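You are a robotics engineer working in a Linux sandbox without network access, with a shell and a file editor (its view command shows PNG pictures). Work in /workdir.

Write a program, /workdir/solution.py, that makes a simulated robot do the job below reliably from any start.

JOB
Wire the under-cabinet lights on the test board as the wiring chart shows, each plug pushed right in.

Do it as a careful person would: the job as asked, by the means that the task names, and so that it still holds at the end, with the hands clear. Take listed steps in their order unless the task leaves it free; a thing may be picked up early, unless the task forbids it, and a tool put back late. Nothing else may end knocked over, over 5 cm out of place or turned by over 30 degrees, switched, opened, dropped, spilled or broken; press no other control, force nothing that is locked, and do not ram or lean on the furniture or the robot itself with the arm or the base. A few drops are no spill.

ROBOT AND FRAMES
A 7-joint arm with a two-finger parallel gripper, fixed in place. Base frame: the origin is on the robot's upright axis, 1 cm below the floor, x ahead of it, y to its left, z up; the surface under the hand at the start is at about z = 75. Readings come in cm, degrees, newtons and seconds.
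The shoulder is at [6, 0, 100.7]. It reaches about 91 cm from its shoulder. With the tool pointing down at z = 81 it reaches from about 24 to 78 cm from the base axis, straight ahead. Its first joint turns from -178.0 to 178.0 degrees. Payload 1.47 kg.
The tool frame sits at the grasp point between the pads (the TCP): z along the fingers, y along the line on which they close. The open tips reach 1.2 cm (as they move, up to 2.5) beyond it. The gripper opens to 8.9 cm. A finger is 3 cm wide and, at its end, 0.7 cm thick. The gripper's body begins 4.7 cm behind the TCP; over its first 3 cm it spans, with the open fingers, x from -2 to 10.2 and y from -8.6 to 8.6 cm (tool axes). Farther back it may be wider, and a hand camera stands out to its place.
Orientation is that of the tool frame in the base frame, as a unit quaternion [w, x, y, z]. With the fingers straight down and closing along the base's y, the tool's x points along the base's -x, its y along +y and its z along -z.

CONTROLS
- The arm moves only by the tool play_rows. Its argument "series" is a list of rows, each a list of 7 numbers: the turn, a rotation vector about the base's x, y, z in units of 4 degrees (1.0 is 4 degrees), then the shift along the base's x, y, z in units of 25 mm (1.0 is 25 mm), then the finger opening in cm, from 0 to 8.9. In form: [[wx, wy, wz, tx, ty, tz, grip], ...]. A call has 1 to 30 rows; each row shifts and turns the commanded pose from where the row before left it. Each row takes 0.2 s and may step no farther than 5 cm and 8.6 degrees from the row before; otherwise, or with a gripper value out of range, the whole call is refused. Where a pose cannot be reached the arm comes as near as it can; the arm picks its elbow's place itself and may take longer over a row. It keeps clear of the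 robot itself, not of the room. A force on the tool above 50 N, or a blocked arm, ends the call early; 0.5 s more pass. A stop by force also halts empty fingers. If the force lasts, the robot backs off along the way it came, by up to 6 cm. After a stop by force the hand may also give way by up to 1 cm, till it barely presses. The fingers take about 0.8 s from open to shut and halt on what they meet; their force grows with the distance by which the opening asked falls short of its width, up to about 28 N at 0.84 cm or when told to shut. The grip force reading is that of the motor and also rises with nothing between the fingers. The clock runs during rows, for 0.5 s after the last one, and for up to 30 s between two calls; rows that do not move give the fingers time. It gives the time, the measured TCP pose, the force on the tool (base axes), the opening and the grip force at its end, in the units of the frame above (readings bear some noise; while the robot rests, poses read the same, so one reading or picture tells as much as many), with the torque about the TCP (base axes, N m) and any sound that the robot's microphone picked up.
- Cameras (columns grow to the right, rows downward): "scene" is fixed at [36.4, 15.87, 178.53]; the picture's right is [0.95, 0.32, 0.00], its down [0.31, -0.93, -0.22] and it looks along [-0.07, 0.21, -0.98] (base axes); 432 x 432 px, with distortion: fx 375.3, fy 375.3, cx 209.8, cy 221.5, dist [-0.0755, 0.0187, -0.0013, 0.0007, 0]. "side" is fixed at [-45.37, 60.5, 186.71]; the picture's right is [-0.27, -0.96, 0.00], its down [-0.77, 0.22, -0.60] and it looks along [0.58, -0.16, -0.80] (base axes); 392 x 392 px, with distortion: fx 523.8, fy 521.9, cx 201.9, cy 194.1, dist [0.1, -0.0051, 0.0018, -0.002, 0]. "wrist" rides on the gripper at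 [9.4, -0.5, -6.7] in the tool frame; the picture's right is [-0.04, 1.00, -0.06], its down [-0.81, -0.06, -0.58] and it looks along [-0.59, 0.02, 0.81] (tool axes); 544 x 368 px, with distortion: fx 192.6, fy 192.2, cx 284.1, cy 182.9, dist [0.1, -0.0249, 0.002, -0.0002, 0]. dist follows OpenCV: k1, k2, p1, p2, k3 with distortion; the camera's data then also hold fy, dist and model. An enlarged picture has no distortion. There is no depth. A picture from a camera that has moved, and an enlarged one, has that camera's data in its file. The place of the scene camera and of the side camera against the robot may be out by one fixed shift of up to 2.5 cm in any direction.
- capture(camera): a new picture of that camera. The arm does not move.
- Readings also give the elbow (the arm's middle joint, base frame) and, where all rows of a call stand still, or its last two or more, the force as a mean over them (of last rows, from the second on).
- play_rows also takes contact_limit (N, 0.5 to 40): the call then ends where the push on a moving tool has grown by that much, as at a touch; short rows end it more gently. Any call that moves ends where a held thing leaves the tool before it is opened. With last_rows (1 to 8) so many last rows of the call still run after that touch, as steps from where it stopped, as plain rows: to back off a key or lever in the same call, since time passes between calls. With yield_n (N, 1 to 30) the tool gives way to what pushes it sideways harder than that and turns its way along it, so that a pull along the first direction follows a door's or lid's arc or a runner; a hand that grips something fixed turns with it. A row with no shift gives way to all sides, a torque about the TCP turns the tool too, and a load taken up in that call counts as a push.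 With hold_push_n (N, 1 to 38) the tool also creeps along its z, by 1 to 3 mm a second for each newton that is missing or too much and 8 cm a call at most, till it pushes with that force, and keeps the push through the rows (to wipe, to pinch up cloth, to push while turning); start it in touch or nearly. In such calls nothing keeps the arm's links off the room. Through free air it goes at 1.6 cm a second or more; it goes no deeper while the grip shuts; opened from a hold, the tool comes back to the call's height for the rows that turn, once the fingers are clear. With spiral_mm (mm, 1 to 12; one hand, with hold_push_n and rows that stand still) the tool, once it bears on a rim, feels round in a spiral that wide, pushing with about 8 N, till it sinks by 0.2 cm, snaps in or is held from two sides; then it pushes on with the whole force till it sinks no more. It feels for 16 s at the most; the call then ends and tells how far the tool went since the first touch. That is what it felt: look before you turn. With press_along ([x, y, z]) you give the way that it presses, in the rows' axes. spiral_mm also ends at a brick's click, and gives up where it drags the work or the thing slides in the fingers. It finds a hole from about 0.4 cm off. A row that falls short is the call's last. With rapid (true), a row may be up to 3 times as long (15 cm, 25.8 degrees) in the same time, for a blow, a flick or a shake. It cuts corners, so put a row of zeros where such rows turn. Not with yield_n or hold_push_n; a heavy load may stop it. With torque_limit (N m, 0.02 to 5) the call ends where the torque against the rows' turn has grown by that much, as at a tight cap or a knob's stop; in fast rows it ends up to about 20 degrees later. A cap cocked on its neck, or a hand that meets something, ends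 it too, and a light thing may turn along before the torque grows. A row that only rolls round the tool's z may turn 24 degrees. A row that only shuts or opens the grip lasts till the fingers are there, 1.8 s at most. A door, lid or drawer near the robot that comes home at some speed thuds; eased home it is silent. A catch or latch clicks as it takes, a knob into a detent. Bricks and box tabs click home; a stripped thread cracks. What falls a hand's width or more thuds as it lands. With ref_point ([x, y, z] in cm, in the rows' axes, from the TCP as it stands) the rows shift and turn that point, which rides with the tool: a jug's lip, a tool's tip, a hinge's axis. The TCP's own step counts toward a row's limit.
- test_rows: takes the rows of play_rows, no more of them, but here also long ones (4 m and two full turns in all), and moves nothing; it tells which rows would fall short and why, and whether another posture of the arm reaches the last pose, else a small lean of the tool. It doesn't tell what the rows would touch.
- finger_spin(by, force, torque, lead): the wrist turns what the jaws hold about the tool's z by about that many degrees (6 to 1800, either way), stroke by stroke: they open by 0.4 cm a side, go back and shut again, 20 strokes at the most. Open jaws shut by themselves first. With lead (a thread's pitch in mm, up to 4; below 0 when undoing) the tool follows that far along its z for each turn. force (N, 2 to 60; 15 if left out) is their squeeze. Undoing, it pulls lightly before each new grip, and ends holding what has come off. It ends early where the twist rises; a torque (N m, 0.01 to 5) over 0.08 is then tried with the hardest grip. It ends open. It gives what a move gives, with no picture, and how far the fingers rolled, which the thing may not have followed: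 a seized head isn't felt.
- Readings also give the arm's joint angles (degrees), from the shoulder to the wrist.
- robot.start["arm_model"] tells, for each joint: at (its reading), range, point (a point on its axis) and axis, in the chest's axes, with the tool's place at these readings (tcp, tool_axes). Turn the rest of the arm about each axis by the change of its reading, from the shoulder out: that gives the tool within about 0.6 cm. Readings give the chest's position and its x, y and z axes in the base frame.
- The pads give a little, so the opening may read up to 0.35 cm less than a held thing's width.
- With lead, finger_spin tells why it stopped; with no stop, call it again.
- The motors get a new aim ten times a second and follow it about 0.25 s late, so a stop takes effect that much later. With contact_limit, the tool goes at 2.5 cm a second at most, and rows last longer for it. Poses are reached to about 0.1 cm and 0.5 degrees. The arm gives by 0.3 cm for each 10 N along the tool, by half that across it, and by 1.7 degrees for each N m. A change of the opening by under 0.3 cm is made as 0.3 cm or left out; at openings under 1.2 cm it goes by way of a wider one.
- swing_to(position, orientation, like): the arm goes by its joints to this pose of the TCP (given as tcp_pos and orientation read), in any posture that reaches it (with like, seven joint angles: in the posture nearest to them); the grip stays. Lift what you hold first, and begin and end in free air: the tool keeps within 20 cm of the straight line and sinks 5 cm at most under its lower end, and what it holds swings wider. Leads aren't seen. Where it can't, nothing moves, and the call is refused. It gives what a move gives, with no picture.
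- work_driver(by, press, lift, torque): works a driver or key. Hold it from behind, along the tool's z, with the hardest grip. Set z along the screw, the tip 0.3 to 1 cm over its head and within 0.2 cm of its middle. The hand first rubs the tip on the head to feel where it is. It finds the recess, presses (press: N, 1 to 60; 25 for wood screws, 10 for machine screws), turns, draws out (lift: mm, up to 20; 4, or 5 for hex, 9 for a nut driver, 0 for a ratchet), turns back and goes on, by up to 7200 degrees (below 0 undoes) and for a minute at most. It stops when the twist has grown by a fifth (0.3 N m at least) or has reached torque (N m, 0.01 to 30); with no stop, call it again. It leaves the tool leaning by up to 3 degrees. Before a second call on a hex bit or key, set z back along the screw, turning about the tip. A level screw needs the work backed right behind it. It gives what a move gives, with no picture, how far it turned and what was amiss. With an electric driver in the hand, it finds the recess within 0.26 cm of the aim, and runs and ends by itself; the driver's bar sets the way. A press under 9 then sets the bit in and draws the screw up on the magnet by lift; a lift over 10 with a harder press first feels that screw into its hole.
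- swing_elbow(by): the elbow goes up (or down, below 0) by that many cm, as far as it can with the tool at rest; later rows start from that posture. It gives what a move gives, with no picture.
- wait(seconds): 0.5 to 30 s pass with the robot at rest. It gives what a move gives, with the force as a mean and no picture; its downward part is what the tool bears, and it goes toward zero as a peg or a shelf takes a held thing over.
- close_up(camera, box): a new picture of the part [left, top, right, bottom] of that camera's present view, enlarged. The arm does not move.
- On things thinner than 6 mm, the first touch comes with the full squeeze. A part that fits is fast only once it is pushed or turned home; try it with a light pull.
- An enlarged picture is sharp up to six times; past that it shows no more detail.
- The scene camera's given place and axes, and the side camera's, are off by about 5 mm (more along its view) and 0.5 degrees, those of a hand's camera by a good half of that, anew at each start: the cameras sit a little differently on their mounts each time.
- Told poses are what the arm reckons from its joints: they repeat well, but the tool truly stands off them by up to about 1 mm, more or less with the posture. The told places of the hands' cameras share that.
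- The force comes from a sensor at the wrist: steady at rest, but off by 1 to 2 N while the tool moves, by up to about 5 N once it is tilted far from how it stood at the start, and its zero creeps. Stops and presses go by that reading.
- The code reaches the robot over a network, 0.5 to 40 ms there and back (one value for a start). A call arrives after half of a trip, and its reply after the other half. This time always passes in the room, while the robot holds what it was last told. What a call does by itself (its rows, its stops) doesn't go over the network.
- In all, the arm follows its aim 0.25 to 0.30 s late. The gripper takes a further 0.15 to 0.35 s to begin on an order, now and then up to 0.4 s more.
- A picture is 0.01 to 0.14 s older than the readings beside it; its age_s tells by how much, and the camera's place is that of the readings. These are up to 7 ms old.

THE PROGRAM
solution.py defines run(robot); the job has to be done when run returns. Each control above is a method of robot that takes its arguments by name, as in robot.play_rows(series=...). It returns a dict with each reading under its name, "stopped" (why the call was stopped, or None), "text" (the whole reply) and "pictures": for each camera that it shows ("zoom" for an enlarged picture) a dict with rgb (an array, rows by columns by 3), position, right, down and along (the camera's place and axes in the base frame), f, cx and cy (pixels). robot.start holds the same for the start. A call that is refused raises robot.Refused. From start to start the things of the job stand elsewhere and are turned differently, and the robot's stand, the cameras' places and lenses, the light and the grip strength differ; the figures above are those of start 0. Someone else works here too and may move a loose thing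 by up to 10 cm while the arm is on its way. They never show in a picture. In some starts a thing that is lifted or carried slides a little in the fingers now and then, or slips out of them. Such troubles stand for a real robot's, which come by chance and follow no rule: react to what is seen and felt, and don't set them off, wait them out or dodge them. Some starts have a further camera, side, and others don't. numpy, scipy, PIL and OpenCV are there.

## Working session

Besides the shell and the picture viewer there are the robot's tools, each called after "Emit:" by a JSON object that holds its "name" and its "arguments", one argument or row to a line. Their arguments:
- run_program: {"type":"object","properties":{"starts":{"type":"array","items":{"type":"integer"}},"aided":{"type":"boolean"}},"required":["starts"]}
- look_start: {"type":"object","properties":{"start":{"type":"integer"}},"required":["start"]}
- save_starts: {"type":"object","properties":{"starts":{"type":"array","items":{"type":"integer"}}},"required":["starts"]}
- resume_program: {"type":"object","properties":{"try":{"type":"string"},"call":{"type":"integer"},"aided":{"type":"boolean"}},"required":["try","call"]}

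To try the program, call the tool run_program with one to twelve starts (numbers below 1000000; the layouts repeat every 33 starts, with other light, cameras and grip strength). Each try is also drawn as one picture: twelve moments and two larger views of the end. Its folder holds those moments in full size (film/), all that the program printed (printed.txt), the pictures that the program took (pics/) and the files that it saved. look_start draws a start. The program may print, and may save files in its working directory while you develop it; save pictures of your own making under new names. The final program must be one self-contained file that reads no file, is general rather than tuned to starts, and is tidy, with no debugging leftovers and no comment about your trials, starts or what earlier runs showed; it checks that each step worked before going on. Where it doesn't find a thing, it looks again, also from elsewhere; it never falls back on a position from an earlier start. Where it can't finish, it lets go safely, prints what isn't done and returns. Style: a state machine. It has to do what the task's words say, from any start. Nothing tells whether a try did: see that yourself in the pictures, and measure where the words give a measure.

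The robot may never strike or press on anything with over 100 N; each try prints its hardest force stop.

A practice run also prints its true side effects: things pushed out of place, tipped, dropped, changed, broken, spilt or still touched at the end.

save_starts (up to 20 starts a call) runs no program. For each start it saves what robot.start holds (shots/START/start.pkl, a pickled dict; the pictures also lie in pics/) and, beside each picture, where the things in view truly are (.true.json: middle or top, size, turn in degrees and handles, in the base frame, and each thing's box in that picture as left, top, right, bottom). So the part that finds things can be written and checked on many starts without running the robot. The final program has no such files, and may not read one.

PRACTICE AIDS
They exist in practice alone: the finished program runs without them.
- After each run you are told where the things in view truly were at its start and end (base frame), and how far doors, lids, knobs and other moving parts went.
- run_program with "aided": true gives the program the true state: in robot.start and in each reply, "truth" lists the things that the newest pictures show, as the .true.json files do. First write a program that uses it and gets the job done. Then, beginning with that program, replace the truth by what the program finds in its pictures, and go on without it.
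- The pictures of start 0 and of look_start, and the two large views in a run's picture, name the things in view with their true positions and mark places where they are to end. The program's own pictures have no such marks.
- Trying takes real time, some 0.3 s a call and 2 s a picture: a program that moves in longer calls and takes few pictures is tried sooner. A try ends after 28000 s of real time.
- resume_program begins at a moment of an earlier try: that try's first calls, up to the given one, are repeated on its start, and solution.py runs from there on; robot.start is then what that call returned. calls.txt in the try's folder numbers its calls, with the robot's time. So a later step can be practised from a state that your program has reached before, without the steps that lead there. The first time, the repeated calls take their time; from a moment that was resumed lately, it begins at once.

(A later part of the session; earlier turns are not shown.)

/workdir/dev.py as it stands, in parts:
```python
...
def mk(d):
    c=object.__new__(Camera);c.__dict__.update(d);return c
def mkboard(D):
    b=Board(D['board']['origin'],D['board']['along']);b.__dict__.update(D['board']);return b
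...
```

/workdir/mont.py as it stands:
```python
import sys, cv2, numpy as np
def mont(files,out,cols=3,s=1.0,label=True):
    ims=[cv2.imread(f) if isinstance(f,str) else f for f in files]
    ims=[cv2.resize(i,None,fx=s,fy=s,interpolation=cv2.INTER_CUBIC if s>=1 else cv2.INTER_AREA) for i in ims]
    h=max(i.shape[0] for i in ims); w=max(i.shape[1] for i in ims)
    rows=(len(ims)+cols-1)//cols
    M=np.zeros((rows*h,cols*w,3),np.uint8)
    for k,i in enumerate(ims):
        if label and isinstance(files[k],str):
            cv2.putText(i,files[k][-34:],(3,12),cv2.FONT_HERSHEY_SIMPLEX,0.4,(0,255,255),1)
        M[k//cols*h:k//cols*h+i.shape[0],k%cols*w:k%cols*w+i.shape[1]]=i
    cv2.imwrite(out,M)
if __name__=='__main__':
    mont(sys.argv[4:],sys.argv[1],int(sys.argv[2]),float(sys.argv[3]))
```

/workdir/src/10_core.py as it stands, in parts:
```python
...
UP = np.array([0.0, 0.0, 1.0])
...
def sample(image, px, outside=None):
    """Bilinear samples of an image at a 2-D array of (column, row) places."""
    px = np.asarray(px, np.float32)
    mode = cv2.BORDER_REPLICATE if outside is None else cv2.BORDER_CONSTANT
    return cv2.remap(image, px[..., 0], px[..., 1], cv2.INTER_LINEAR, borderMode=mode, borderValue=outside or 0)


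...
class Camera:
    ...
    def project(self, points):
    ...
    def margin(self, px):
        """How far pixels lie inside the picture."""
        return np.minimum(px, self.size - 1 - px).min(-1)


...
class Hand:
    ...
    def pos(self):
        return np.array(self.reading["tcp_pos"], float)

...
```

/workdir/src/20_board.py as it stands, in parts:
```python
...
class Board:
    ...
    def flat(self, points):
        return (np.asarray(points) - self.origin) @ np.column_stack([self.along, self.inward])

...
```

View /workdir/v/a.png

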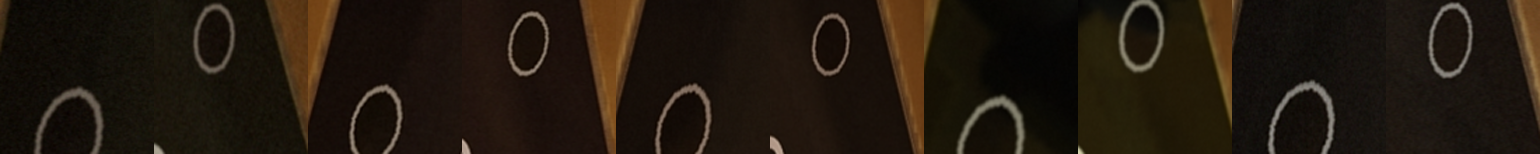

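View /workdir/v/b.png

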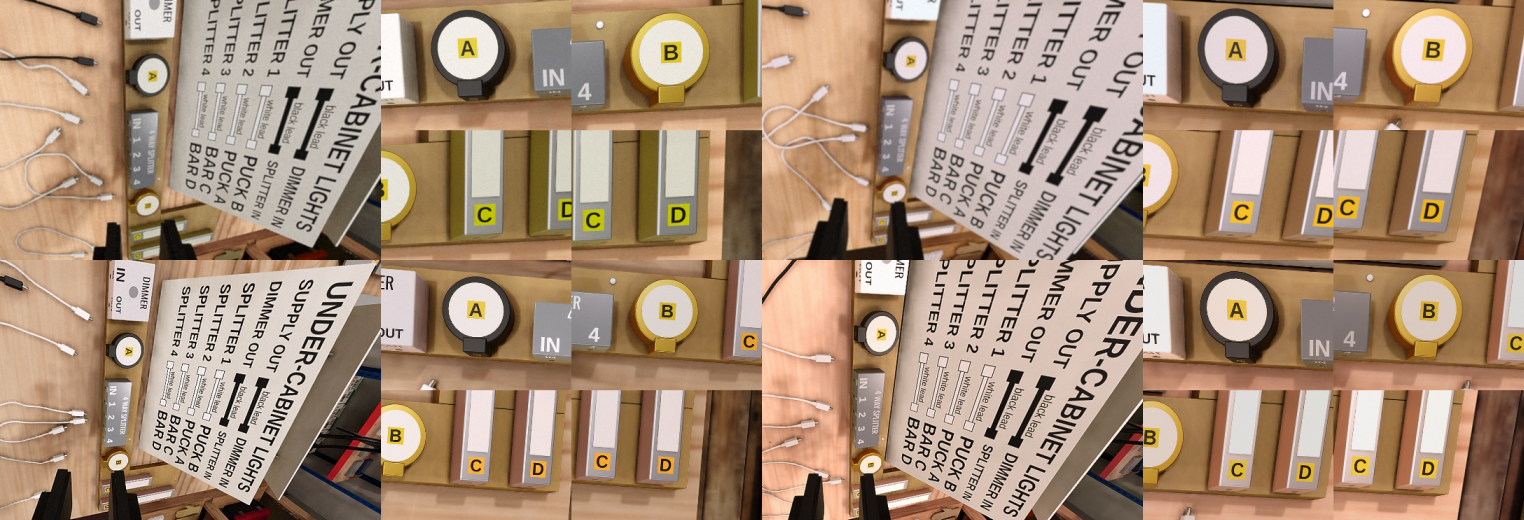

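```bash
cd /workdir && ls && ls runs | tail -20 && cat src/10_core.py
```

```text
base.py
board.py
boards.pkl
dev.py
e2.py
e3.py
e4.py
mk.sh
mont.py
pics
runs
shots
sock.py
sock0.pkl
sock10.pkl
sock13.pkl
sock21.pkl
sock38.pkl
solution.py
src
start0
v
005_start0
005_start10
005_start13
005_start21
005_start38
006_start0
007_start0
008_start0
009_start10
009_start16
009_start17
009_start18
009_start19
009_start2
009_start24
009_start27
009_start33
009_start34
009_start38
009_start8
import itertools

import cv2
import numpy as np
from scipy import ndimage as ndi
from scipy.optimize import least_squares
from scipy.spatial.transform import Rotation

UP = np.array([0.0, 0.0, 1.0])
SHOULDER = np.array([6.0, 0.0, 100.7])
NOMINAL_TABLE_Z = 74.5
TIP_REACH = 2.5
FINGER_HALF_WIDTH = 1.5
FINGER_THICKNESS = 0.7


def unit(v):
    return v / np.linalg.norm(v, axis=-1, keepdims=True)


def turn(axis, degrees):
    return Rotation.from_rotvec(unit(np.asarray(axis, float)) * np.radians(degrees)).as_matrix()


def sample(image, px, outside=None):
    """Bilinear samples of an image at a 2-D array of (column, row) places."""
    px = np.asarray(px, np.float32)
    mode = cv2.BORDER_REPLICATE if outside is None else cv2.BORDER_CONSTANT
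    return cv2.remap(image, px[..., 0], px[..., 1], cv2.INTER_LINEAR, borderMode=mode, borderValue=outside or 0)


def shifted(image, dx, dy):
    """The image as seen from (dx, dy) further on."""
    return cv2.warpAffine(image, np.array([[1, 0, -dx], [0, 1, -dy]], float), image.shape[1::-1],
                          borderMode=cv2.BORDER_REPLICATE)


def disc(radius):
    size = 2 * int(round(radius)) + 1
    return cv2.getStructuringElement(cv2.MORPH_ELLIPSE, (size, size))


class Camera:
    """A picture with the pose and the lens of the camera that took it."""

    def __init__(self, picture):
        self.rgb = np.asarray(picture["rgb"])
        self.size = np.array(self.rgb.shape[1::-1])
        self.pos = np.array(picture["position"], float)
        left, _, right = np.linalg.svd(np.array([picture["right"], picture["down"], picture["along"]], float))
        self.axes = left @ right
        self.focal = np.array([picture["f"], picture.get("fy", picture["f"])], float)
        self.centre = np.array([picture["cx"], picture["cy"]], float)
        self.dist = np.array(picture.get("dist", np.zeros(5)), float)

    def placed(self, pos, axes):
        other = object.__new__(Camera)
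        other.__dict__.update(self.__dict__, pos=pos, axes=axes)
        return other

    def project(self, points):
        q = (np.asarray(points, float) - self.pos) @ self.axes.T
        xy = q[..., :2] / np.maximum(q[..., 2:], 1e-3)
        if self.dist.any():
            k1, k2, p1, p2, k3 = self.dist
            x, y = xy[..., 0], xy[..., 1]
            r2 = np.minimum(x * x + y * y, 3.0)
            gain = 1 + k1 * r2 + k2 * r2 ** 2 + k3 * r2 ** 3
            xy = np.stack([x * gain + 2 * p1 * x * y + p2 * (r2 + 2 * x * x),
                           y * gain + p1 * (r2 + 2 * y * y) + 2 * p2 * x * y], -1)
        return xy * self.focal + self.centre

    def ray(self, px):
        """Viewing directions of pixels of an enlarged (undistorted) picture."""
        xy = (np.asarray(px, float) - self.centre) / self.focal
        return unit(np.concatenate([xy, np.ones_like(xy[..., :1])], -1) @ self.axes)

    def on_plane(self, px, point, normal=UP):
        ray = self.ray(px)
        return self.pos + ray * (((point - self.pos) @ normal) / (ray @ normal))[..., None]

    def margin(self, px):
        """How far pixels lie inside the picture."""
        return np.minimum(px, self.size - 1 - px).min(-1)


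def tool_axes(forward, pitch=0.0):
    """Fingers down with the camera's side toward `forward`, leaning that way by `pitch` degrees."""
    f = unit(np.array([forward[0], forward[1], 0.0]))
    c, s = np.cos(np.radians(pitch)), np.sin(np.radians(pitch))
    x, z = f * c + UP * s, f * s - UP * c
    return np.column_stack([x, np.cross(z, x), z])


class Hand:
    """The robot's controls, in terms of poses of the tool and of its camera."""

    def __init__(self, robot):
        self.robot = robot
        self.reading = robot.start
        self.grip = min(8.9, robot.start["finger_gap"])
        self.aim_pos, self.aim_axes = self.pos, self.axes
        self.lens = Camera(robot.start["pictures"]["wrist"])
        self.eye_pos = self.axes.T @ (self.lens.pos - self.pos)
        self.eye_axes = self.lens.axes @ self.axes
        model = robot.start["arm_model"]
        joints, tool_z = np.array(model["point"]), np.array(model["axis"][6])
        flange = np.array(model["tcp"]) - joints[5]
        self.hand_length = flange @ tool_z
        self.wrist_offset = np.linalg.norm(flange - tool_z * self.hand_length)
        self.arm_length = np.linalg.norm(joints[3] - joints[1]) + np.linalg.norm(joints[5] - joints[3])

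    @property
    def pos(self):
        return np.array(self.reading["tcp_pos"], float)

    @property
    def axes(self):
        w, x, y, z = self.reading["orientation"]
        return Rotation.from_quat([x, y, z, w]).as_matrix()

    @property
    def force(self):
        return np.array(self.reading["wrist_force"], float)

    @property
    def gap(self):
        return self.reading["finger_gap"]

    def stretch(self, pos, axes):
        """The wrist's distance from the shoulder at this pose, as a share of the arm's length."""
        q = pos - axes[:, 2] * self.hand_length - SHOULDER
        along = q @ axes[:, 2]
        across = np.linalg.norm(q - along * axes[:, 2]) - self.wrist_offset
        return np.hypot(along, across) / self.arm_length

    def reaches(self, pos, axes):
        return 0.2 < self.stretch(pos, axes) < 0.975

    def play(self, rows, **options):
        """Runs rows and keeps track of the commanded pose; False if something stopped them."""
        for i in range(0, len(rows), 30):
            self.reading = self.robot.play_rows(series=rows[i:i + 30], **options)
            if self.reading["stopped"] or "hold_push_n" in options:
                self.aim_pos, self.aim_axes = self.pos, self.axes
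                return not self.reading["stopped"]
            for row in np.array(rows[i:i + 30]):
                self.aim_pos = self.aim_pos + row[3:6] * 2.5
                self.aim_axes = Rotation.from_rotvec(np.radians(row[:3] * 4)).as_matrix() @ self.aim_axes
            if np.linalg.norm(self.force) < 2.5 and np.any(np.array(rows)[:, :6]):
                share = 0.5 if np.linalg.norm(self.pos - self.aim_pos) < 0.2 else 1.0
                lag = Rotation.from_matrix(self.axes @ self.aim_axes.T).as_rotvec()
                self.aim_pos = self.aim_pos + share * (self.pos - self.aim_pos)
                self.aim_axes = Rotation.from_rotvec(share * lag).as_matrix() @ self.aim_axes
        return True

    def rows(self, poses, step):
        pos, axes, rows = self.aim_pos, self.aim_axes, []
        for next_pos, next_axes in poses:
            shift = next_pos - pos
            spin = np.degrees(Rotation.from_matrix(next_axes @ axes.T).as_rotvec())
            n = int(np.ceil(max(1, np.linalg.norm(shift) / step, np.linalg.norm(spin) / 8)))
            rows += [[*map(float, spin / n / 4), *map(float, shift / n / 2.5), float(self.grip)]] * n
            pos, axes = next_pos, next_axes
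        return rows

    def still(self, count):
        return [[0.0] * 6 + [float(self.grip)]] * count

    def move(self, pos, axes=None, step=4.0, rest=0, via=(), **options):
        """Goes in straight lines by way of the poses `via`; False if something stopped it."""
        goal = (pos, self.aim_axes if axes is None else axes)
        return self.play(self.rows([*via, goal], step) + self.still(rest), **options)

        self.grip = opening
        self.play(self.still(2))

    def eye(self, pos=None, axes=None):
        """The wrist camera as it stands at a pose of the tool, or at the present one."""
        pos, axes = (self.pos, self.axes) if pos is None else (pos, axes)
        return self.lens.placed(pos + axes @ self.eye_pos, self.eye_axes @ axes.T)

    def close_up(self, targets, room):
        """An enlarged wrist picture of some points and `room` cm round them, with its pose as the robot tells it."""
        points = np.reshape(targets, (-1, 1, 3)) + np.vstack([np.eye(3), -np.eye(3)]) @ self.eye().axes * room
        px = np.clip(self.eye().project(points.reshape(-1, 3)), 0, self.lens.size)
        half = self.lens.size / 2 * np.clip((np.ptp(px, axis=0) / self.lens.size).max(), 1 / 6, 0.8)
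        return self.enlarge((px.min(0) + px.max(0)) / 2, half)

    def tiles(self, points, zoom):
        """Overlapping enlarged wrist pictures that together show these points."""
        px = self.eye().project(points)
        px = px[self.lens.margin(px) > 0]
        half = self.lens.size / 2 / np.clip(zoom, 1.25, 6)
        counts = np.ceil(np.ptp(px, axis=0) / (1.7 * half))
        pitch = np.ptp(px, axis=0) / counts
        cells = np.unique(np.minimum((px - px.min(0)) // pitch, counts - 1), axis=0)
        return [self.enlarge(px.min(0) + (cell + 0.5) * pitch, half) for cell in cells]

    def enlarge(self, middle, half):
        middle = np.clip(middle, half, self.lens.size - half)
        box = [int(round(x)) for x in (*(middle - half), *(middle + half))]
        return Camera(self.robot.close_up(camera="wrist", box=box)["pictures"]["zoom"])


def corrected(camera, mount):
    """The camera with the error of its mount (a shift and a turn in its own axes) taken out."""
    return camera.placed(camera.pos + mount[:3] @ camera.axes,
                         Rotation.from_rotvec(mount[3:]).as_matrix().T @ camera.axes)
```

```bash
cd /workdir && cat src/20_board.py && cat dev.py
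```

```text
# ---------------------------------------------------------------------------------------------- the board

# The parts as seen from above: place along the board, then shapes painted in order as
# (round, distance behind the sockets' face, half width, half depth, brightness in blue).
PARTS = [
    (-22.3, [(False, 2.8, 5.7, 2.8, 0.05)]),
    (-10.2, [(False, 3.6, 4.4, 3.6, 1.0)]),
    (0.0, [(True, 3.9, 3.3, 3.3, 0.05), (True, 3.9, 2.6, 2.6, 1.0), (False, 3.9, 0.8, 0.8, 0.15)]),
    (14.1, [(False, 2.6, 8.0, 2.6, 0.7)]),
    (28.0, [(True, 3.9, 2.6, 2.6, 1.0), (False, 3.9, 0.8, 0.8, 0.15)]),
    (37.0, [(False, 7.6, 1.6, 7.6, 1.0), (False, 1.8, 0.9, 0.9, 0.15)]),
    (44.0, [(False, 12.2, 1.6, 12.2, 1.0), (False, 1.8, 0.9, 0.9, 0.15)]),
]
SOCKET_SPACING = np.array([-19.0, -12.0, -8.0, 0.0, 8.0, 11.0, 14.0, 17.0, 20.0, 28.0, 37.0, 44.0])
SOCKET_RADIUS = 0.29
SOCKET_HEIGHT = 3.1


def part_template(shapes, cell):
    _, depth, half_width, half_depth, _ = shapes[0]
    fine = 4
    counts = [(2 * int(round(half / cell)) + 1) * fine for half in (half_width + 1.3, half_depth + 1.0)]
    u, v = np.meshgrid(*[(np.arange(n) - (n - 1) / 2) * cell / fine for n in counts])
    image = np.full(u.shape, 0.3, np.float32)
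    for is_round, middle, a, b, level in shapes:
        dv = v + depth - middle
        image[np.hypot(u, dv) < a if is_round else (abs(u) < a) & (abs(dv) < b)] = level
    image = cv2.resize(image, None, fx=1 / fine, fy=1 / fine, interpolation=cv2.INTER_AREA)
    return cv2.GaussianBlur(image, (0, 0), 0.6), depth


def find_board(camera):
    """The rough place of the black puck's socket and the direction of the row of parts, or None."""
    cell, height = 0.5, NOMINAL_TABLE_Z + 4.0
    blue = cv2.GaussianBlur(camera.rgb[..., 2].astype(np.float32), (0, 0), 0.8)
    x, y = np.meshgrid(*[np.arange(-120, 120, cell)] * 2)
    plan = sample(blue, camera.project(np.dstack([x, y, np.full(x.shape, height)])), outside=100)
    plan += np.random.default_rng(0).normal(0, 3, plan.shape).astype(np.float32)
    grid = np.dstack(np.meshgrid(np.arange(-90, 90, cell), np.arange(25, 120, cell)))
    templates = [(place, *part_template(shapes, cell)) for place, shapes in PARTS]
    best_score, best_hits = 0, None
    for yaw in np.radians(np.arange(-180, 180, 2.0)):
        frame = np.array([[np.sin(yaw), -np.cos(yaw)], [np.cos(yaw), np.sin(yaw)]])
        image = sample(plan, (grid @ frame + 120) / cell)
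        maps = []
        for place, template, depth in templates:
            h, w = np.array(template.shape) // 2
            match = cv2.copyMakeBorder(cv2.matchTemplate(image, template, cv2.TM_CCOEFF_NORMED),
                                       h, h, w, w, cv2.BORDER_CONSTANT)
            maps.append(shifted(match, place / cell, depth / cell))
        total = sum(np.maximum(cv2.dilate(m, np.ones((3, 7))), 0.3) for m in maps)
        if total.max() > best_score:
            i, j = np.unravel_index(total.argmax(), total.shape)
            near = np.s_[max(i - 2, 0):i + 3, max(j - 4, 0):j + 5]
            best_score = total.max()
            best_hits = np.array([[place, *((grid[near].reshape(-1, 2)[m[near].argmax()] + [place, 0]) @ frame),
                                   m[near].max()] for (place, _), m in zip(PARTS, maps)])
    hits = best_hits[best_hits[:, 3] > 0.6]
    if len(hits) < 4 or best_score < 4.2:
        return None
    along, origin = np.polyfit(hits[:, 0], hits[:, 1:3], 1)
    return np.append(origin, NOMINAL_TABLE_Z + SOCKET_HEIGHT), unit(np.append(along, 0))


def find_holes(camera, origin, along):
    """Round dark holes in the upright plane through the sockets: (pixel, rough place) of each."""
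    cell, normal = 0.025, np.cross(UP, along)
    middle = camera.on_plane(camera.size / 2, origin, normal)
    corner = origin + along * ((middle - origin) @ along - 14) - UP * 6
    frame = np.array([along, UP]) * cell
    px = camera.project(corner + np.dstack(np.meshgrid(np.arange(1120), np.arange(480))) @ frame)
    face = sample(np.log(cv2.GaussianBlur(camera.rgb.astype(np.float32).mean(2), (0, 0), 0.7) + 15), px)
    rim, core = cv2.dilate(face, disc(4)), cv2.dilate(face, disc(5))
    contrast = np.min([shifted(rim, 13 * np.cos(a), 13 * np.sin(a)) for a in np.arange(12) * np.pi / 6], 0) - core
    blobs, count = ndi.label((contrast > 0.12) & (camera.margin(px) > 14))
    angles, radii = np.arange(48) * np.pi / 24, np.arange(4, 19, 0.25)
    spokes = np.column_stack([np.cos(angles), np.sin(angles)])
    shape = np.column_stack([np.ones(48), spokes, np.cos(2 * angles), np.sin(2 * angles)])
    holes = []
    for row, column in ndi.center_of_mass(contrast, blobs, range(1, count + 1)):
        centre = np.array([column, row])
        for _ in range(2):
            profiles = sample(face, centre + spokes[:, None] * radii[:, None])
            edge = radii[ndi.gaussian_filter1d(profiles, 2, axis=1, order=1).argmax(1)]
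            fit = np.linalg.lstsq(shape, edge, rcond=None)[0]
            centre = centre + fit[1:3]
        scale = SOCKET_RADIUS / (fit[0] * cell)
        if np.std(edge - shape @ fit) < 0.5 and np.hypot(*fit[3:]) < 1.0 and 0.72 < scale < 1.4:
            point = corner + centre @ frame
            holes.append((camera.project(point), camera.pos + (point - camera.pos) * scale))
    return holes


class Board:
    """The row of sockets, fitted together with the error of the wrist camera's mount."""

    def __init__(self, origin, along):
        self.origin, self.along = origin, along
        self.sockets = origin + SOCKET_SPACING[:, None] * along
        self.mount = np.zeros(6)
        self.sightings, self.misses = [], []
        self.first_guess = np.append(origin, np.arctan2(along[1], along[0]))

    @property
    def inward(self):
        return np.cross(UP, self.along)

    def point(self, u, v, z):
        """The point u along the board and v toward it from the black puck's socket, at height z."""
        return np.append((self.origin + u * self.along + v * self.inward)[:2], z)

    def flat(self, points):
        return (np.asarray(points) - self.origin) @ np.column_stack([self.along, self.inward])

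    def add_views(self, cameras):
        """Takes in pictures from one place; tells how many sockets they showed."""
        holes = [(camera, px, place) for camera in cameras
                 for px, place in find_holes(corrected(camera, self.mount), self.origin, self.along)]
        if not holes:
            return 0
        eye = corrected(cameras[0], self.mount).pos
        places = np.array([place for _, _, place in holes])
        rays = unit(places - eye)
        slack = 1.5 if self.sightings else 5.0
        best_score, best = 0, []
        for shift in (places[:, None] - self.sockets).reshape(-1, 3):
            if np.linalg.norm(shift) < slack + 1.5:
                offsets = self.sockets + shift - places[:, None]
                miss = np.hypot(np.linalg.norm(np.cross(offsets, rays[:, None]), axis=2) / 0.6,
                                np.linalg.norm(offsets, axis=2) / 3.0)
                score = np.maximum(1 - miss.min(1) ** 2, 0).sum() - 0.1 * np.linalg.norm(shift)
                if score > best_score:
                    best_score = score
                    best = [(camera, px, np.linalg.norm(place - eye), row.argmin())
                            for (camera, px, place), row in zip(holes, miss) if row.min() < 1]
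        if len({s[3] for s in best}) < (1 if self.sightings else 3):
            return 0
        self.sightings += best
        self.fit()
        return len(best)

    def fit(self):
        axes = np.array([s[0].axes for s in self.sightings])
        eyes = np.array([s[0].pos for s in self.sightings])
        rays = np.array([s[0].axes @ s[0].ray(s[1]) for s in self.sightings])
        ranges = np.array([s[2] for s in self.sightings])
        index = np.array([s[3] for s in self.sightings])

        def unpack(x):
            along = np.array([np.cos(x[3]), np.sin(x[3]), 0])
            return along, x[:3] + (1 + x[4]) * SOCKET_SPACING[:, None] * along + x[12:].reshape(-1, 3)

        def misses(x):
            lines = unpack(x)[1][index] - eyes - x[6:9] @ axes
            turned = np.einsum("ni,nij->nj", Rotation.from_rotvec(x[9:12]).apply(rays), axes)
            return np.cross(lines, turned), np.linalg.norm(lines, axis=1) / ranges - 1 - x[5]

        def residuals(x):
            sideways, in_depth = misses(x)
            return np.concatenate([sideways.ravel() / 0.03, in_depth / 0.1, (x[:4] - self.first_guess) / [4, 4, 2, 0.03],
                                   x[4:6] / [0.02, 0.05], x[6:9] / 0.3, x[9:12] / 0.006, x[12:] / np.tile([0.2, 0.3, 0.06], 12)])

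        start = np.concatenate([self.origin, [np.arctan2(self.along[1], self.along[0]), 0, 0], self.mount, np.zeros(36)])
        x = least_squares(residuals, start, x_scale="jac").x
        x = least_squares(residuals, x, loss="soft_l1", f_scale=2.0, x_scale="jac").x
        self.origin, self.mount = x[:3], x[6:12]
        self.along, self.sockets = unpack(x)
        self.misses = np.linalg.norm(misses(x)[0], axis=1)

    def unsure(self):
        """The sockets that have not yet been seen well from two sides."""
        rays = [[] for _ in self.sockets]
        for (camera, px, _, index), miss in zip(self.sightings, self.misses):
            if miss < 0.15:
                rays[index].append(camera.ray(px))
        return [i for i, r in enumerate(rays) if not r or (np.array(r) @ np.array(r).T).min() > np.cos(np.radians(25))]


import glob,json,pickle,sys,time,os
for f in sorted(glob.glob('/workdir/src/*.py')): exec(compile(open(f).read(),f,'exec'))
from mont import mont
np.set_printoptions(precision=3,suppress=True,linewidth=200)
def loadcam(f):
    d=json.load(open(f[:-4]+'.json'));d['rgb']=cv2.imread(f)[...,::-1].copy();return Camera(d)
def mk(d):
    c=object.__new__(Camera);c.__dict__.update(d);return c
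def mkboard(D):
    b=Board(D['board']['origin'],D['board']['along']);b.__dict__.update(D['board']);return b
def bgr(c): return c.rgb[...,::-1].copy()
```

```bash
cd /workdir && cat e3.py && echo ------------- && cat e4.py && cat mont.py
```

```text
import pickle, time
LOG=open('log.txt','w'); np.set_printoptions(precision=3,suppress=True,linewidth=200)
def log(*a): print(*a,file=LOG,flush=True)
def look_pose(hand, eye, axes):
    out=unit((eye-SHOULDER)*[1,1,0])
    for lean in range(0,45,5):
        R=turn(np.cross(out,UP),lean)@axes
        p=eye-R@hand.eye_pos
        if hand.stretch(p,R)<0.96: break
    return p,R
def survey(hand,board):
    for side,lean,groups in ((1,28,[[4,5],[6,7],[8]]),(1,0,[[4,5],[6,7],[8]]),(1,20,[[0],[1,2]]),(1,15,[[3],[4]]),(1,20,[[9],[10]]),(1,20,[[11]]),
            (-1,20,[[10],[11]]),(-1,15,[[8],[9]]),(-1,0,[[4,5],[6,7],[8]]),(-1,28,[[4,5],[6,7],[8]]),(-1,15,[[2],[3]]),(-1,20,[[0],[1]])):
            u=SOCKET_SPACING[sum(groups,[])].mean()
            R=turn(board.along,lean)@tool_axes(turn(UP,side*95)@board.inward)
            p,R=look_pose(hand,board.point(u-side*6.5,-11.5,board.origin[2]+13.5),R)
            via=[] if hand.axes[:,0]@R[:,0]>0 else [(board.point(u,-14,p[2]+4),tool_axes(board.inward,15))]
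            hand.move(p,R,rest=1,via=via)
            n=board.add_views([hand.close_up(board.sockets[g],1.0 if board.sightings else 2.3) for g in groups])
            log(side,u,n,np.round(hand.pos-p,1),np.round(hand.reading['joint angles']),board.origin,board.mount[:3])
    log(board.unsure(),np.bincount([s[3] for s in board.sightings]),np.sqrt(np.mean(board.misses**2)),board.misses.max(),np.degrees(board.mount[3:]))
    log(board.flat(board.sockets).T-[SOCKET_SPACING,0*SOCKET_SPACING],board.sockets[:,2])
def run(robot):
    hand=Hand(robot);hand.grip=2.2
    board=Board(*find_board(Camera(robot.start['pictures']['scene'])))
    hand.move(*look_pose(hand,board.point(12,-8,board.origin[2]+40),tool_axes(board.inward,20)),rest=1)
    o=board.origin
    board=Board(*find_board(hand.close_up(board.sockets[[0,11]]+board.inward*4,10)))
    log(o,board.origin)
    survey(hand,board)
    truth=[t for t in robot.start['truth'] if 'plug' in t['name']]
    F=np.array([board.along,board.inward,UP])
    def st(tag,ref=np.zeros(3)):
        r=hand.reading
        extra=[l for l in r['text'].split('\n') if l.split(':')[0] not in ('time','tcp_pos','orientation','wrist_force','wrist_torque','finger_gap','finger_force','joint angles','elbow','chest position','chest axes',"joints allow a turn about the tool's z of")]
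        log(tag,r['time'],F@(hand.pos-ref),'F',np.round(F@hand.force,1),'gap',hand.gap,r['finger_force'],[e[:70] for e in extra if 'mean force' not in e])
    tz=np.median([t['foot_top_z'][0] for t in truth])
    for k,(pi,si,pitch,off) in enumerate([(4,5,0,(0,0)),(1,0,25,(0,0)),(2,2,10,(0.2,0.2)),(5,6,10,(0.1,-0.1))]):
        t=truth[pi];a=np.radians(t['yaw']+90);f=np.array([np.cos(a),np.sin(a),0]);c=np.array(t['centre'])
        R=tool_axes(f,pitch);s,co=np.sin(np.radians(pitch)),np.cos(np.radians(pitch))
        tip=c+f*2.1;tip[2]=tz+0.56
        p=tip-f*(0.95+0.25+2.5*s+1.5*co);p[2]=tz+2.5*co+1.5*s
        hand.grip=2.2
        hand.move(p+UP*4,R,rest=1)
        hand.close_up(c,4)
        hand.move(p+UP*0.6,R,rest=2)
        hand.move(p-UP*0.4,R,step=0.1,contact_limit=3);st('touch',p)
        hand.play(hand.still(2))
        hand.move(hand.pos+UP*0.15,R,rest=1)
        hand.set_grip(0);st('grip',p)
        tipt=hand.axes.T@(tip-hand.pos);tipt[1]=0
        hand.close_up(tip,4)
        hand.move(hand.pos+UP*3.5,R,step=1.5)
        R=tool_axes(board.inward,pitch);g=board.sockets[si]-R@tipt+off[0]*board.along+off[1]*UP
        hand.move(g-board.inward*2.5+UP,R,step=2,rest=1)
        hand.close_up(hand.pos+R@tipt,4)
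        hand.move(g-board.inward*0.5,R,step=1,rest=2)
        hand.move(g-board.inward*0.3,R,step=1,rest=2);st('front',g)
        hand.close_up(hand.pos+R@tipt,4)
        if k==2:
            hand.play(hand.still(10),hold_push_n=30,spiral_mm=4,press_along=list(map(float,board.inward)));st('spiral',g)
        else:
            for d in np.arange(0.0,2.2,0.3):
                hand.play([[0,0,0,*map(float,board.inward*0.3/2.5),0]]+hand.still(2));st('in %.1f'%d,g)
                if -hand.force@board.inward>27:break
        hand.close_up(hand.pos+R@tipt,4)
        hand.play(hand.still(2))
        hand.set_grip(1.9);st('open',g)
        hand.move(hand.pos+UP*4-board.inward*1)
        p,R=look_pose(hand,board.sockets[si]-board.inward*3+UP*16,tool_axes(board.inward,20))
        hand.move(p,R);hand.close_up(board.sockets[si],4)
        r=robot.capture(camera='wrist')
        log([(F@(np.array(t['centre'])-board.sockets[si]),t['yaw'],t['tilt']) for t in r['truth'] if 'plug' in t['name'] and np.linalg.norm(t['centre']-board.sockets[si])<4])
-------------
import pickle, time
LOG=open('log.txt','w'); np.set_printoptions(precision=3,suppress=True,linewidth=200)
def log(*a): print(*a,file=LOG,flush=True)
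def look_pose(hand, eye, axes):
    out=unit((eye-SHOULDER)*[1,1,0])
    for lean in range(0,45,5):
        R=turn(np.cross(out,UP),lean)@axes
        p=eye-R@hand.eye_pos
        if hand.stretch(p,R)<0.96: break
    return p,R
def survey(hand,board):
    for side,lean,groups in ((1,28,[[4,5],[6,7],[8]]),(1,0,[[4,5],[6,7],[8]]),(1,20,[[0],[1,2]]),(1,15,[[3],[4]]),(1,20,[[9],[10]]),(1,20,[[11]]),
            (-1,20,[[10],[11]]),(-1,15,[[8],[9]]),(-1,0,[[4,5],[6,7],[8]]),(-1,28,[[4,5],[6,7],[8]]),(-1,15,[[2],[3]]),(-1,20,[[0],[1]])):
            u=SOCKET_SPACING[sum(groups,[])].mean()
            R=turn(board.along,lean)@tool_axes(turn(UP,side*95)@board.inward)
            p,R=look_pose(hand,board.point(u-side*6.5,-11.5,board.origin[2]+13.5),R)
            via=[] if hand.axes[:,0]@R[:,0]>0 else [(board.point(u,-14,p[2]+4),tool_axes(board.inward,15))]
            hand.move(p,R,rest=1,via=via)
            n=board.add_views([hand.close_up(board.sockets[g],1.0 if board.sightings else 2.3) for g in groups])
            log(side,u,n,np.round(hand.pos-p,1),np.round(hand.reading['joint angles']),board.origin,board.mount[:3])
    log(board.unsure(),np.bincount([s[3] for s in board.sightings]),np.sqrt(np.mean(board.misses**2)),board.misses.max(),np.degrees(board.mount[3:]))
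    log(board.flat(board.sockets).T-[SOCKET_SPACING,0*SOCKET_SPACING],board.sockets[:,2])

def run(robot):
    hand=Hand(robot);hand.grip=2.2
    board=Board(*find_board(Camera(robot.start['pictures']['scene'])))
    D={}
    def ser(c): return c.__dict__
    hand.move(*look_pose(hand,board.point(12,-8,board.origin[2]+42),tool_axes(board.inward,25)),rest=1)
    c=hand.close_up(board.sockets[[0,11]]+board.inward*4,10);D['over']=ser(c)
    board=Board(*find_board(c))
    D['labels']=[ser(hand.close_up(board.sockets[i]+board.inward*3,2)) for i in (3,9,10,11)]
    hand.move(*look_pose(hand,board.point(-5,-12,board.origin[2]+40),turn(board.along,15)@tool_axes(-board.along)),rest=1)
    D['chart']=ser(hand.close_up([board.point(u,v,board.origin[2]+h) for u in (-12,30) for v,h in ((10,0),(24,18))],2))
    D['chart2']=ser(hand.close_up([board.point(u,v,board.origin[2]+h) for u in (14,30) for v,h in ((10,0),(20,13))],2))
    survey(hand,board)
    truth=[t for t in robot.start['truth'] if 'plug' in t['name']]
    tz=np.median([t['foot_top_z'][0] for t in truth])
    D['leads']=[]
    for u in (10,22):
        hand.move(*look_pose(hand,board.point(u,-16,tz+55),tool_axes(board.inward,16)),rest=1)
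        pts=[board.point(a,b,tz) for a in np.linspace(-35 if u==10 else -15,57,40) for b in np.linspace(-40,2,20)]
        D['leads'].append(([ser(corrected(c,board.mount)) for c in hand.tiles(pts,18*55/hand.lens.focal[0])],hand.pos,hand.axes))
    D['plugs']=[]
    truth.sort(key=lambda t:-t['foot_top_z'][1]-abs(t['tilt']-90)*0.02)
    for t in [t for t in truth if 'white' in t['name']][:2]+[t for t in truth if 'black' in t['name']][:1]:
        a=np.radians(t['yaw']+90);f=np.array([np.cos(a),np.sin(a),0]);c=np.array(t['centre']);cs=[]
        R=tool_axes(f,5)
        for side in (-7,7,0):
            hand.move(c+UP*7-f*6+R[:,1]*side if side else c+UP*6-f*1.5,R,rest=1)
            cs.append((ser(corrected(hand.close_up(c,3.5),board.mount)),hand.pos,hand.axes))
        D['plugs'].append((t,cs))
    D['board']=dict(origin=board.origin,along=board.along,sockets=board.sockets,mount=board.mount);D['tz']=tz;D['truth']=robot.start['truth']
    D['sight']=[(c.pos,c.axes,c.ray(px),r,i) for c,px,r,i in board.sightings]
    log('height',board.sockets[:,2].mean()-tz)
    pickle.dump(D,open('out.pkl','wb'))
import sys, cv2, numpy as np
def mont(files,out,cols=3,s=1.0,label=True):
    ims=[cv2.imread(f) if isinstance(f,str) else f for f in files]
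    ims=[cv2.resize(i,None,fx=s,fy=s,interpolation=cv2.INTER_CUBIC if s>=1 else cv2.INTER_AREA) for i in ims]
    h=max(i.shape[0] for i in ims); w=max(i.shape[1] for i in ims)
    rows=(len(ims)+cols-1)//cols
    M=np.zeros((rows*h,cols*w,3),np.uint8)
    for k,i in enumerate(ims):
        if label and isinstance(files[k],str):
            cv2.putText(i,files[k][-34:],(3,12),cv2.FONT_HERSHEY_SIMPLEX,0.4,(0,255,255),1)
        M[k//cols*h:k//cols*h+i.shape[0],k%cols*w:k%cols*w+i.shape[1]]=i
    cv2.imwrite(out,M)
if __name__=='__main__':
    mont(sys.argv[4:],sys.argv[1],int(sys.argv[2]),float(sys.argv[3]))
```

View /workdir/start0/pics/000_scene.png

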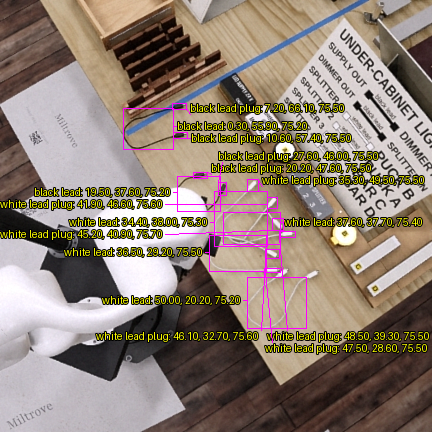

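```bash
cd /workdir && cat > t1.py <<'E'
from dev import *
STARTS=[33,2,10,38,19,17,8,24,18,34,16,27]
def mosaic(cams,board,tz,cell=0.05,ur=(-35,57),vr=(-42,4),h=0.3):
    u,v=np.meshgrid(np.arange(*ur,cell),np.arange(vr[1],vr[0],-cell))
    P=board.origin*[1,1,0]+u[...,None]*board.along+v[...,None]*board.inward+UP*(tz+h)
    out=np.zeros(u.shape+(3,),np.uint8);best=np.zeros(u.shape)
    for c in cams:
        px=c.project(P);m=c.margin(px)
        im=sample(c.rgb,px);k=m>best;out[k]=im[k];best[k]=m[k]
    return out
if __name__=='__main__':
  for s in STARTS:
    D=pickle.load(open(f'runs/009_start{s}/out.pkl','rb'));b=mkboard(D)
    for k in (0,1):
        cams=[mk(d) for d in D['leads'][k][0]]
        m=mosaic(cams,b,D['tz'])
        cv2.imwrite(f'v/m{s}_{k}.png',m[...,::-1])
        print(s,k,len(cams),cams[0].size,cams[0].focal,b.flat(cams[0].pos),cams[0].pos[2]-D['tz'])
E
python3 t1.py
```

```text
33 0 15 [544 371] [1049.8 1049.8] [ 10.061 -16.127] 54.29397383410026
33 1 12 [544 371] [1027.1 1027.1] [ 22.004 -16.16 ] 54.373251992994255
2 0 15 [544 371] [1036.6 1036.6] [ 10.033 -16.057] 55.16097238783436
2 1 12 [544 371] [1034.2 1034.2] [ 22.048 -16.116] 55.0909798938861
10 0 20 [544 371] [1038.5 1038.5] [  9.693 -16.122] 54.66999498179325
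10 1 12 [544 371] [1032.1 1032.1] [ 21.698 -16.114] 54.70014546566395
38 0 15 [544 371] [1055.1 1055.1] [ 10.066 -16.102] 54.67619168252858
38 1 12 [544 371] [1047.4 1047.4] [ 22.075 -16.02 ] 54.62611984960094
19 0 15 [544 371] [1052.1 1052.1] [ 10.017 -16.05 ] 54.64601223336905
19 1 12 [544 371] [1035.8 1035.8] [ 21.738 -16.173] 54.55459839590932
17 0 15 [544 371] [1045.9 1045.9] [  9.919 -16.182] 54.94243492582221
17 1 12 [544 371] [1037.4 1037.4] [ 21.963 -16.203] 55.072614150393335
8 0 15 [544 371] [985.8 985.8] [  9.712 -15.9  ] 55.638287694669344
8 1 12 [544 371] [1002.1 1002.1] [ 21.669 -15.877] 55.64758949832438
24 0 15 [544 371] [1038.5 1038.5] [  9.883 -16.05 ] 54.63575691587528
24 1 12 [544 371] [1038.5 1038.5] [ 21.822 -16.12 ] 54.61608586219782
18 0 20 [544 371] [1049.9 1049.9] [  9.778 -15.781] 55.638130214417885
18 1 12 [544 371] [1028.8 1028.8] [ 21.87  -15.813] 55.63817546398906
34 0 20 [544 371] [1045.9 1045.9] [  9.999 -15.95 ] 55.358595048061446
34 1 16 [544 371] [1045.4 1045.4] [ 21.891 -15.994] 55.24849955228733
16 0 20 [544 371] [1043. 1043.] [  9.754 -16.214] 54.8793836911986
16 1 16 [544 371] [1046.3 1046.3] [ 21.743 -16.135] 54.84968917868713
27 0 15 [544 371] [1035.3 1035.3] [ 10.062 -15.735] 55.244800082061474
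27 1 12 [544 371] [1027.9 1027.9] [ 22.086 -15.796] 55.29503509580603
```

View /workdir/v/m33_0.png

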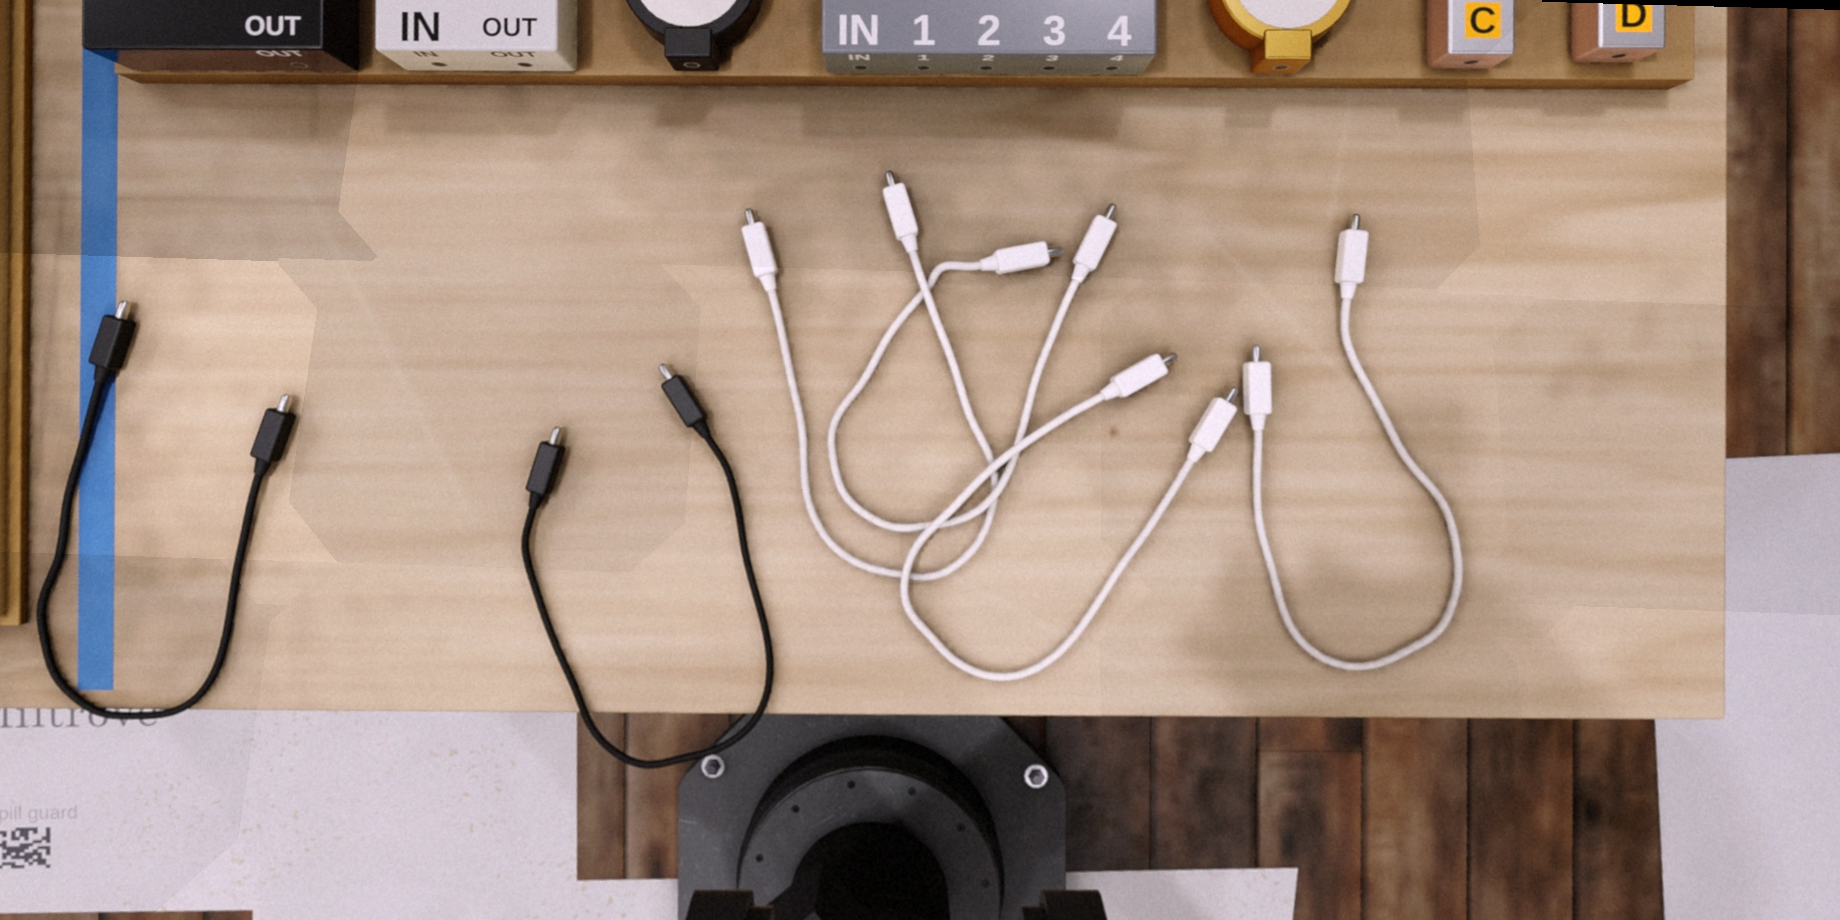

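```bash
cd /workdir && python3 mont.py v/a.png 2 0.53 v/m2_0.png v/m10_0.png v/m38_0.png v/m19_0.png v/m17_0.png v/m8_0.png && python3 mont.py v/b.png 2 0.53 v/m24_0.png v/m18_0.png v/m34_0.png v/m16_0.png v/m27_0.png
```

```text
(no output)
```

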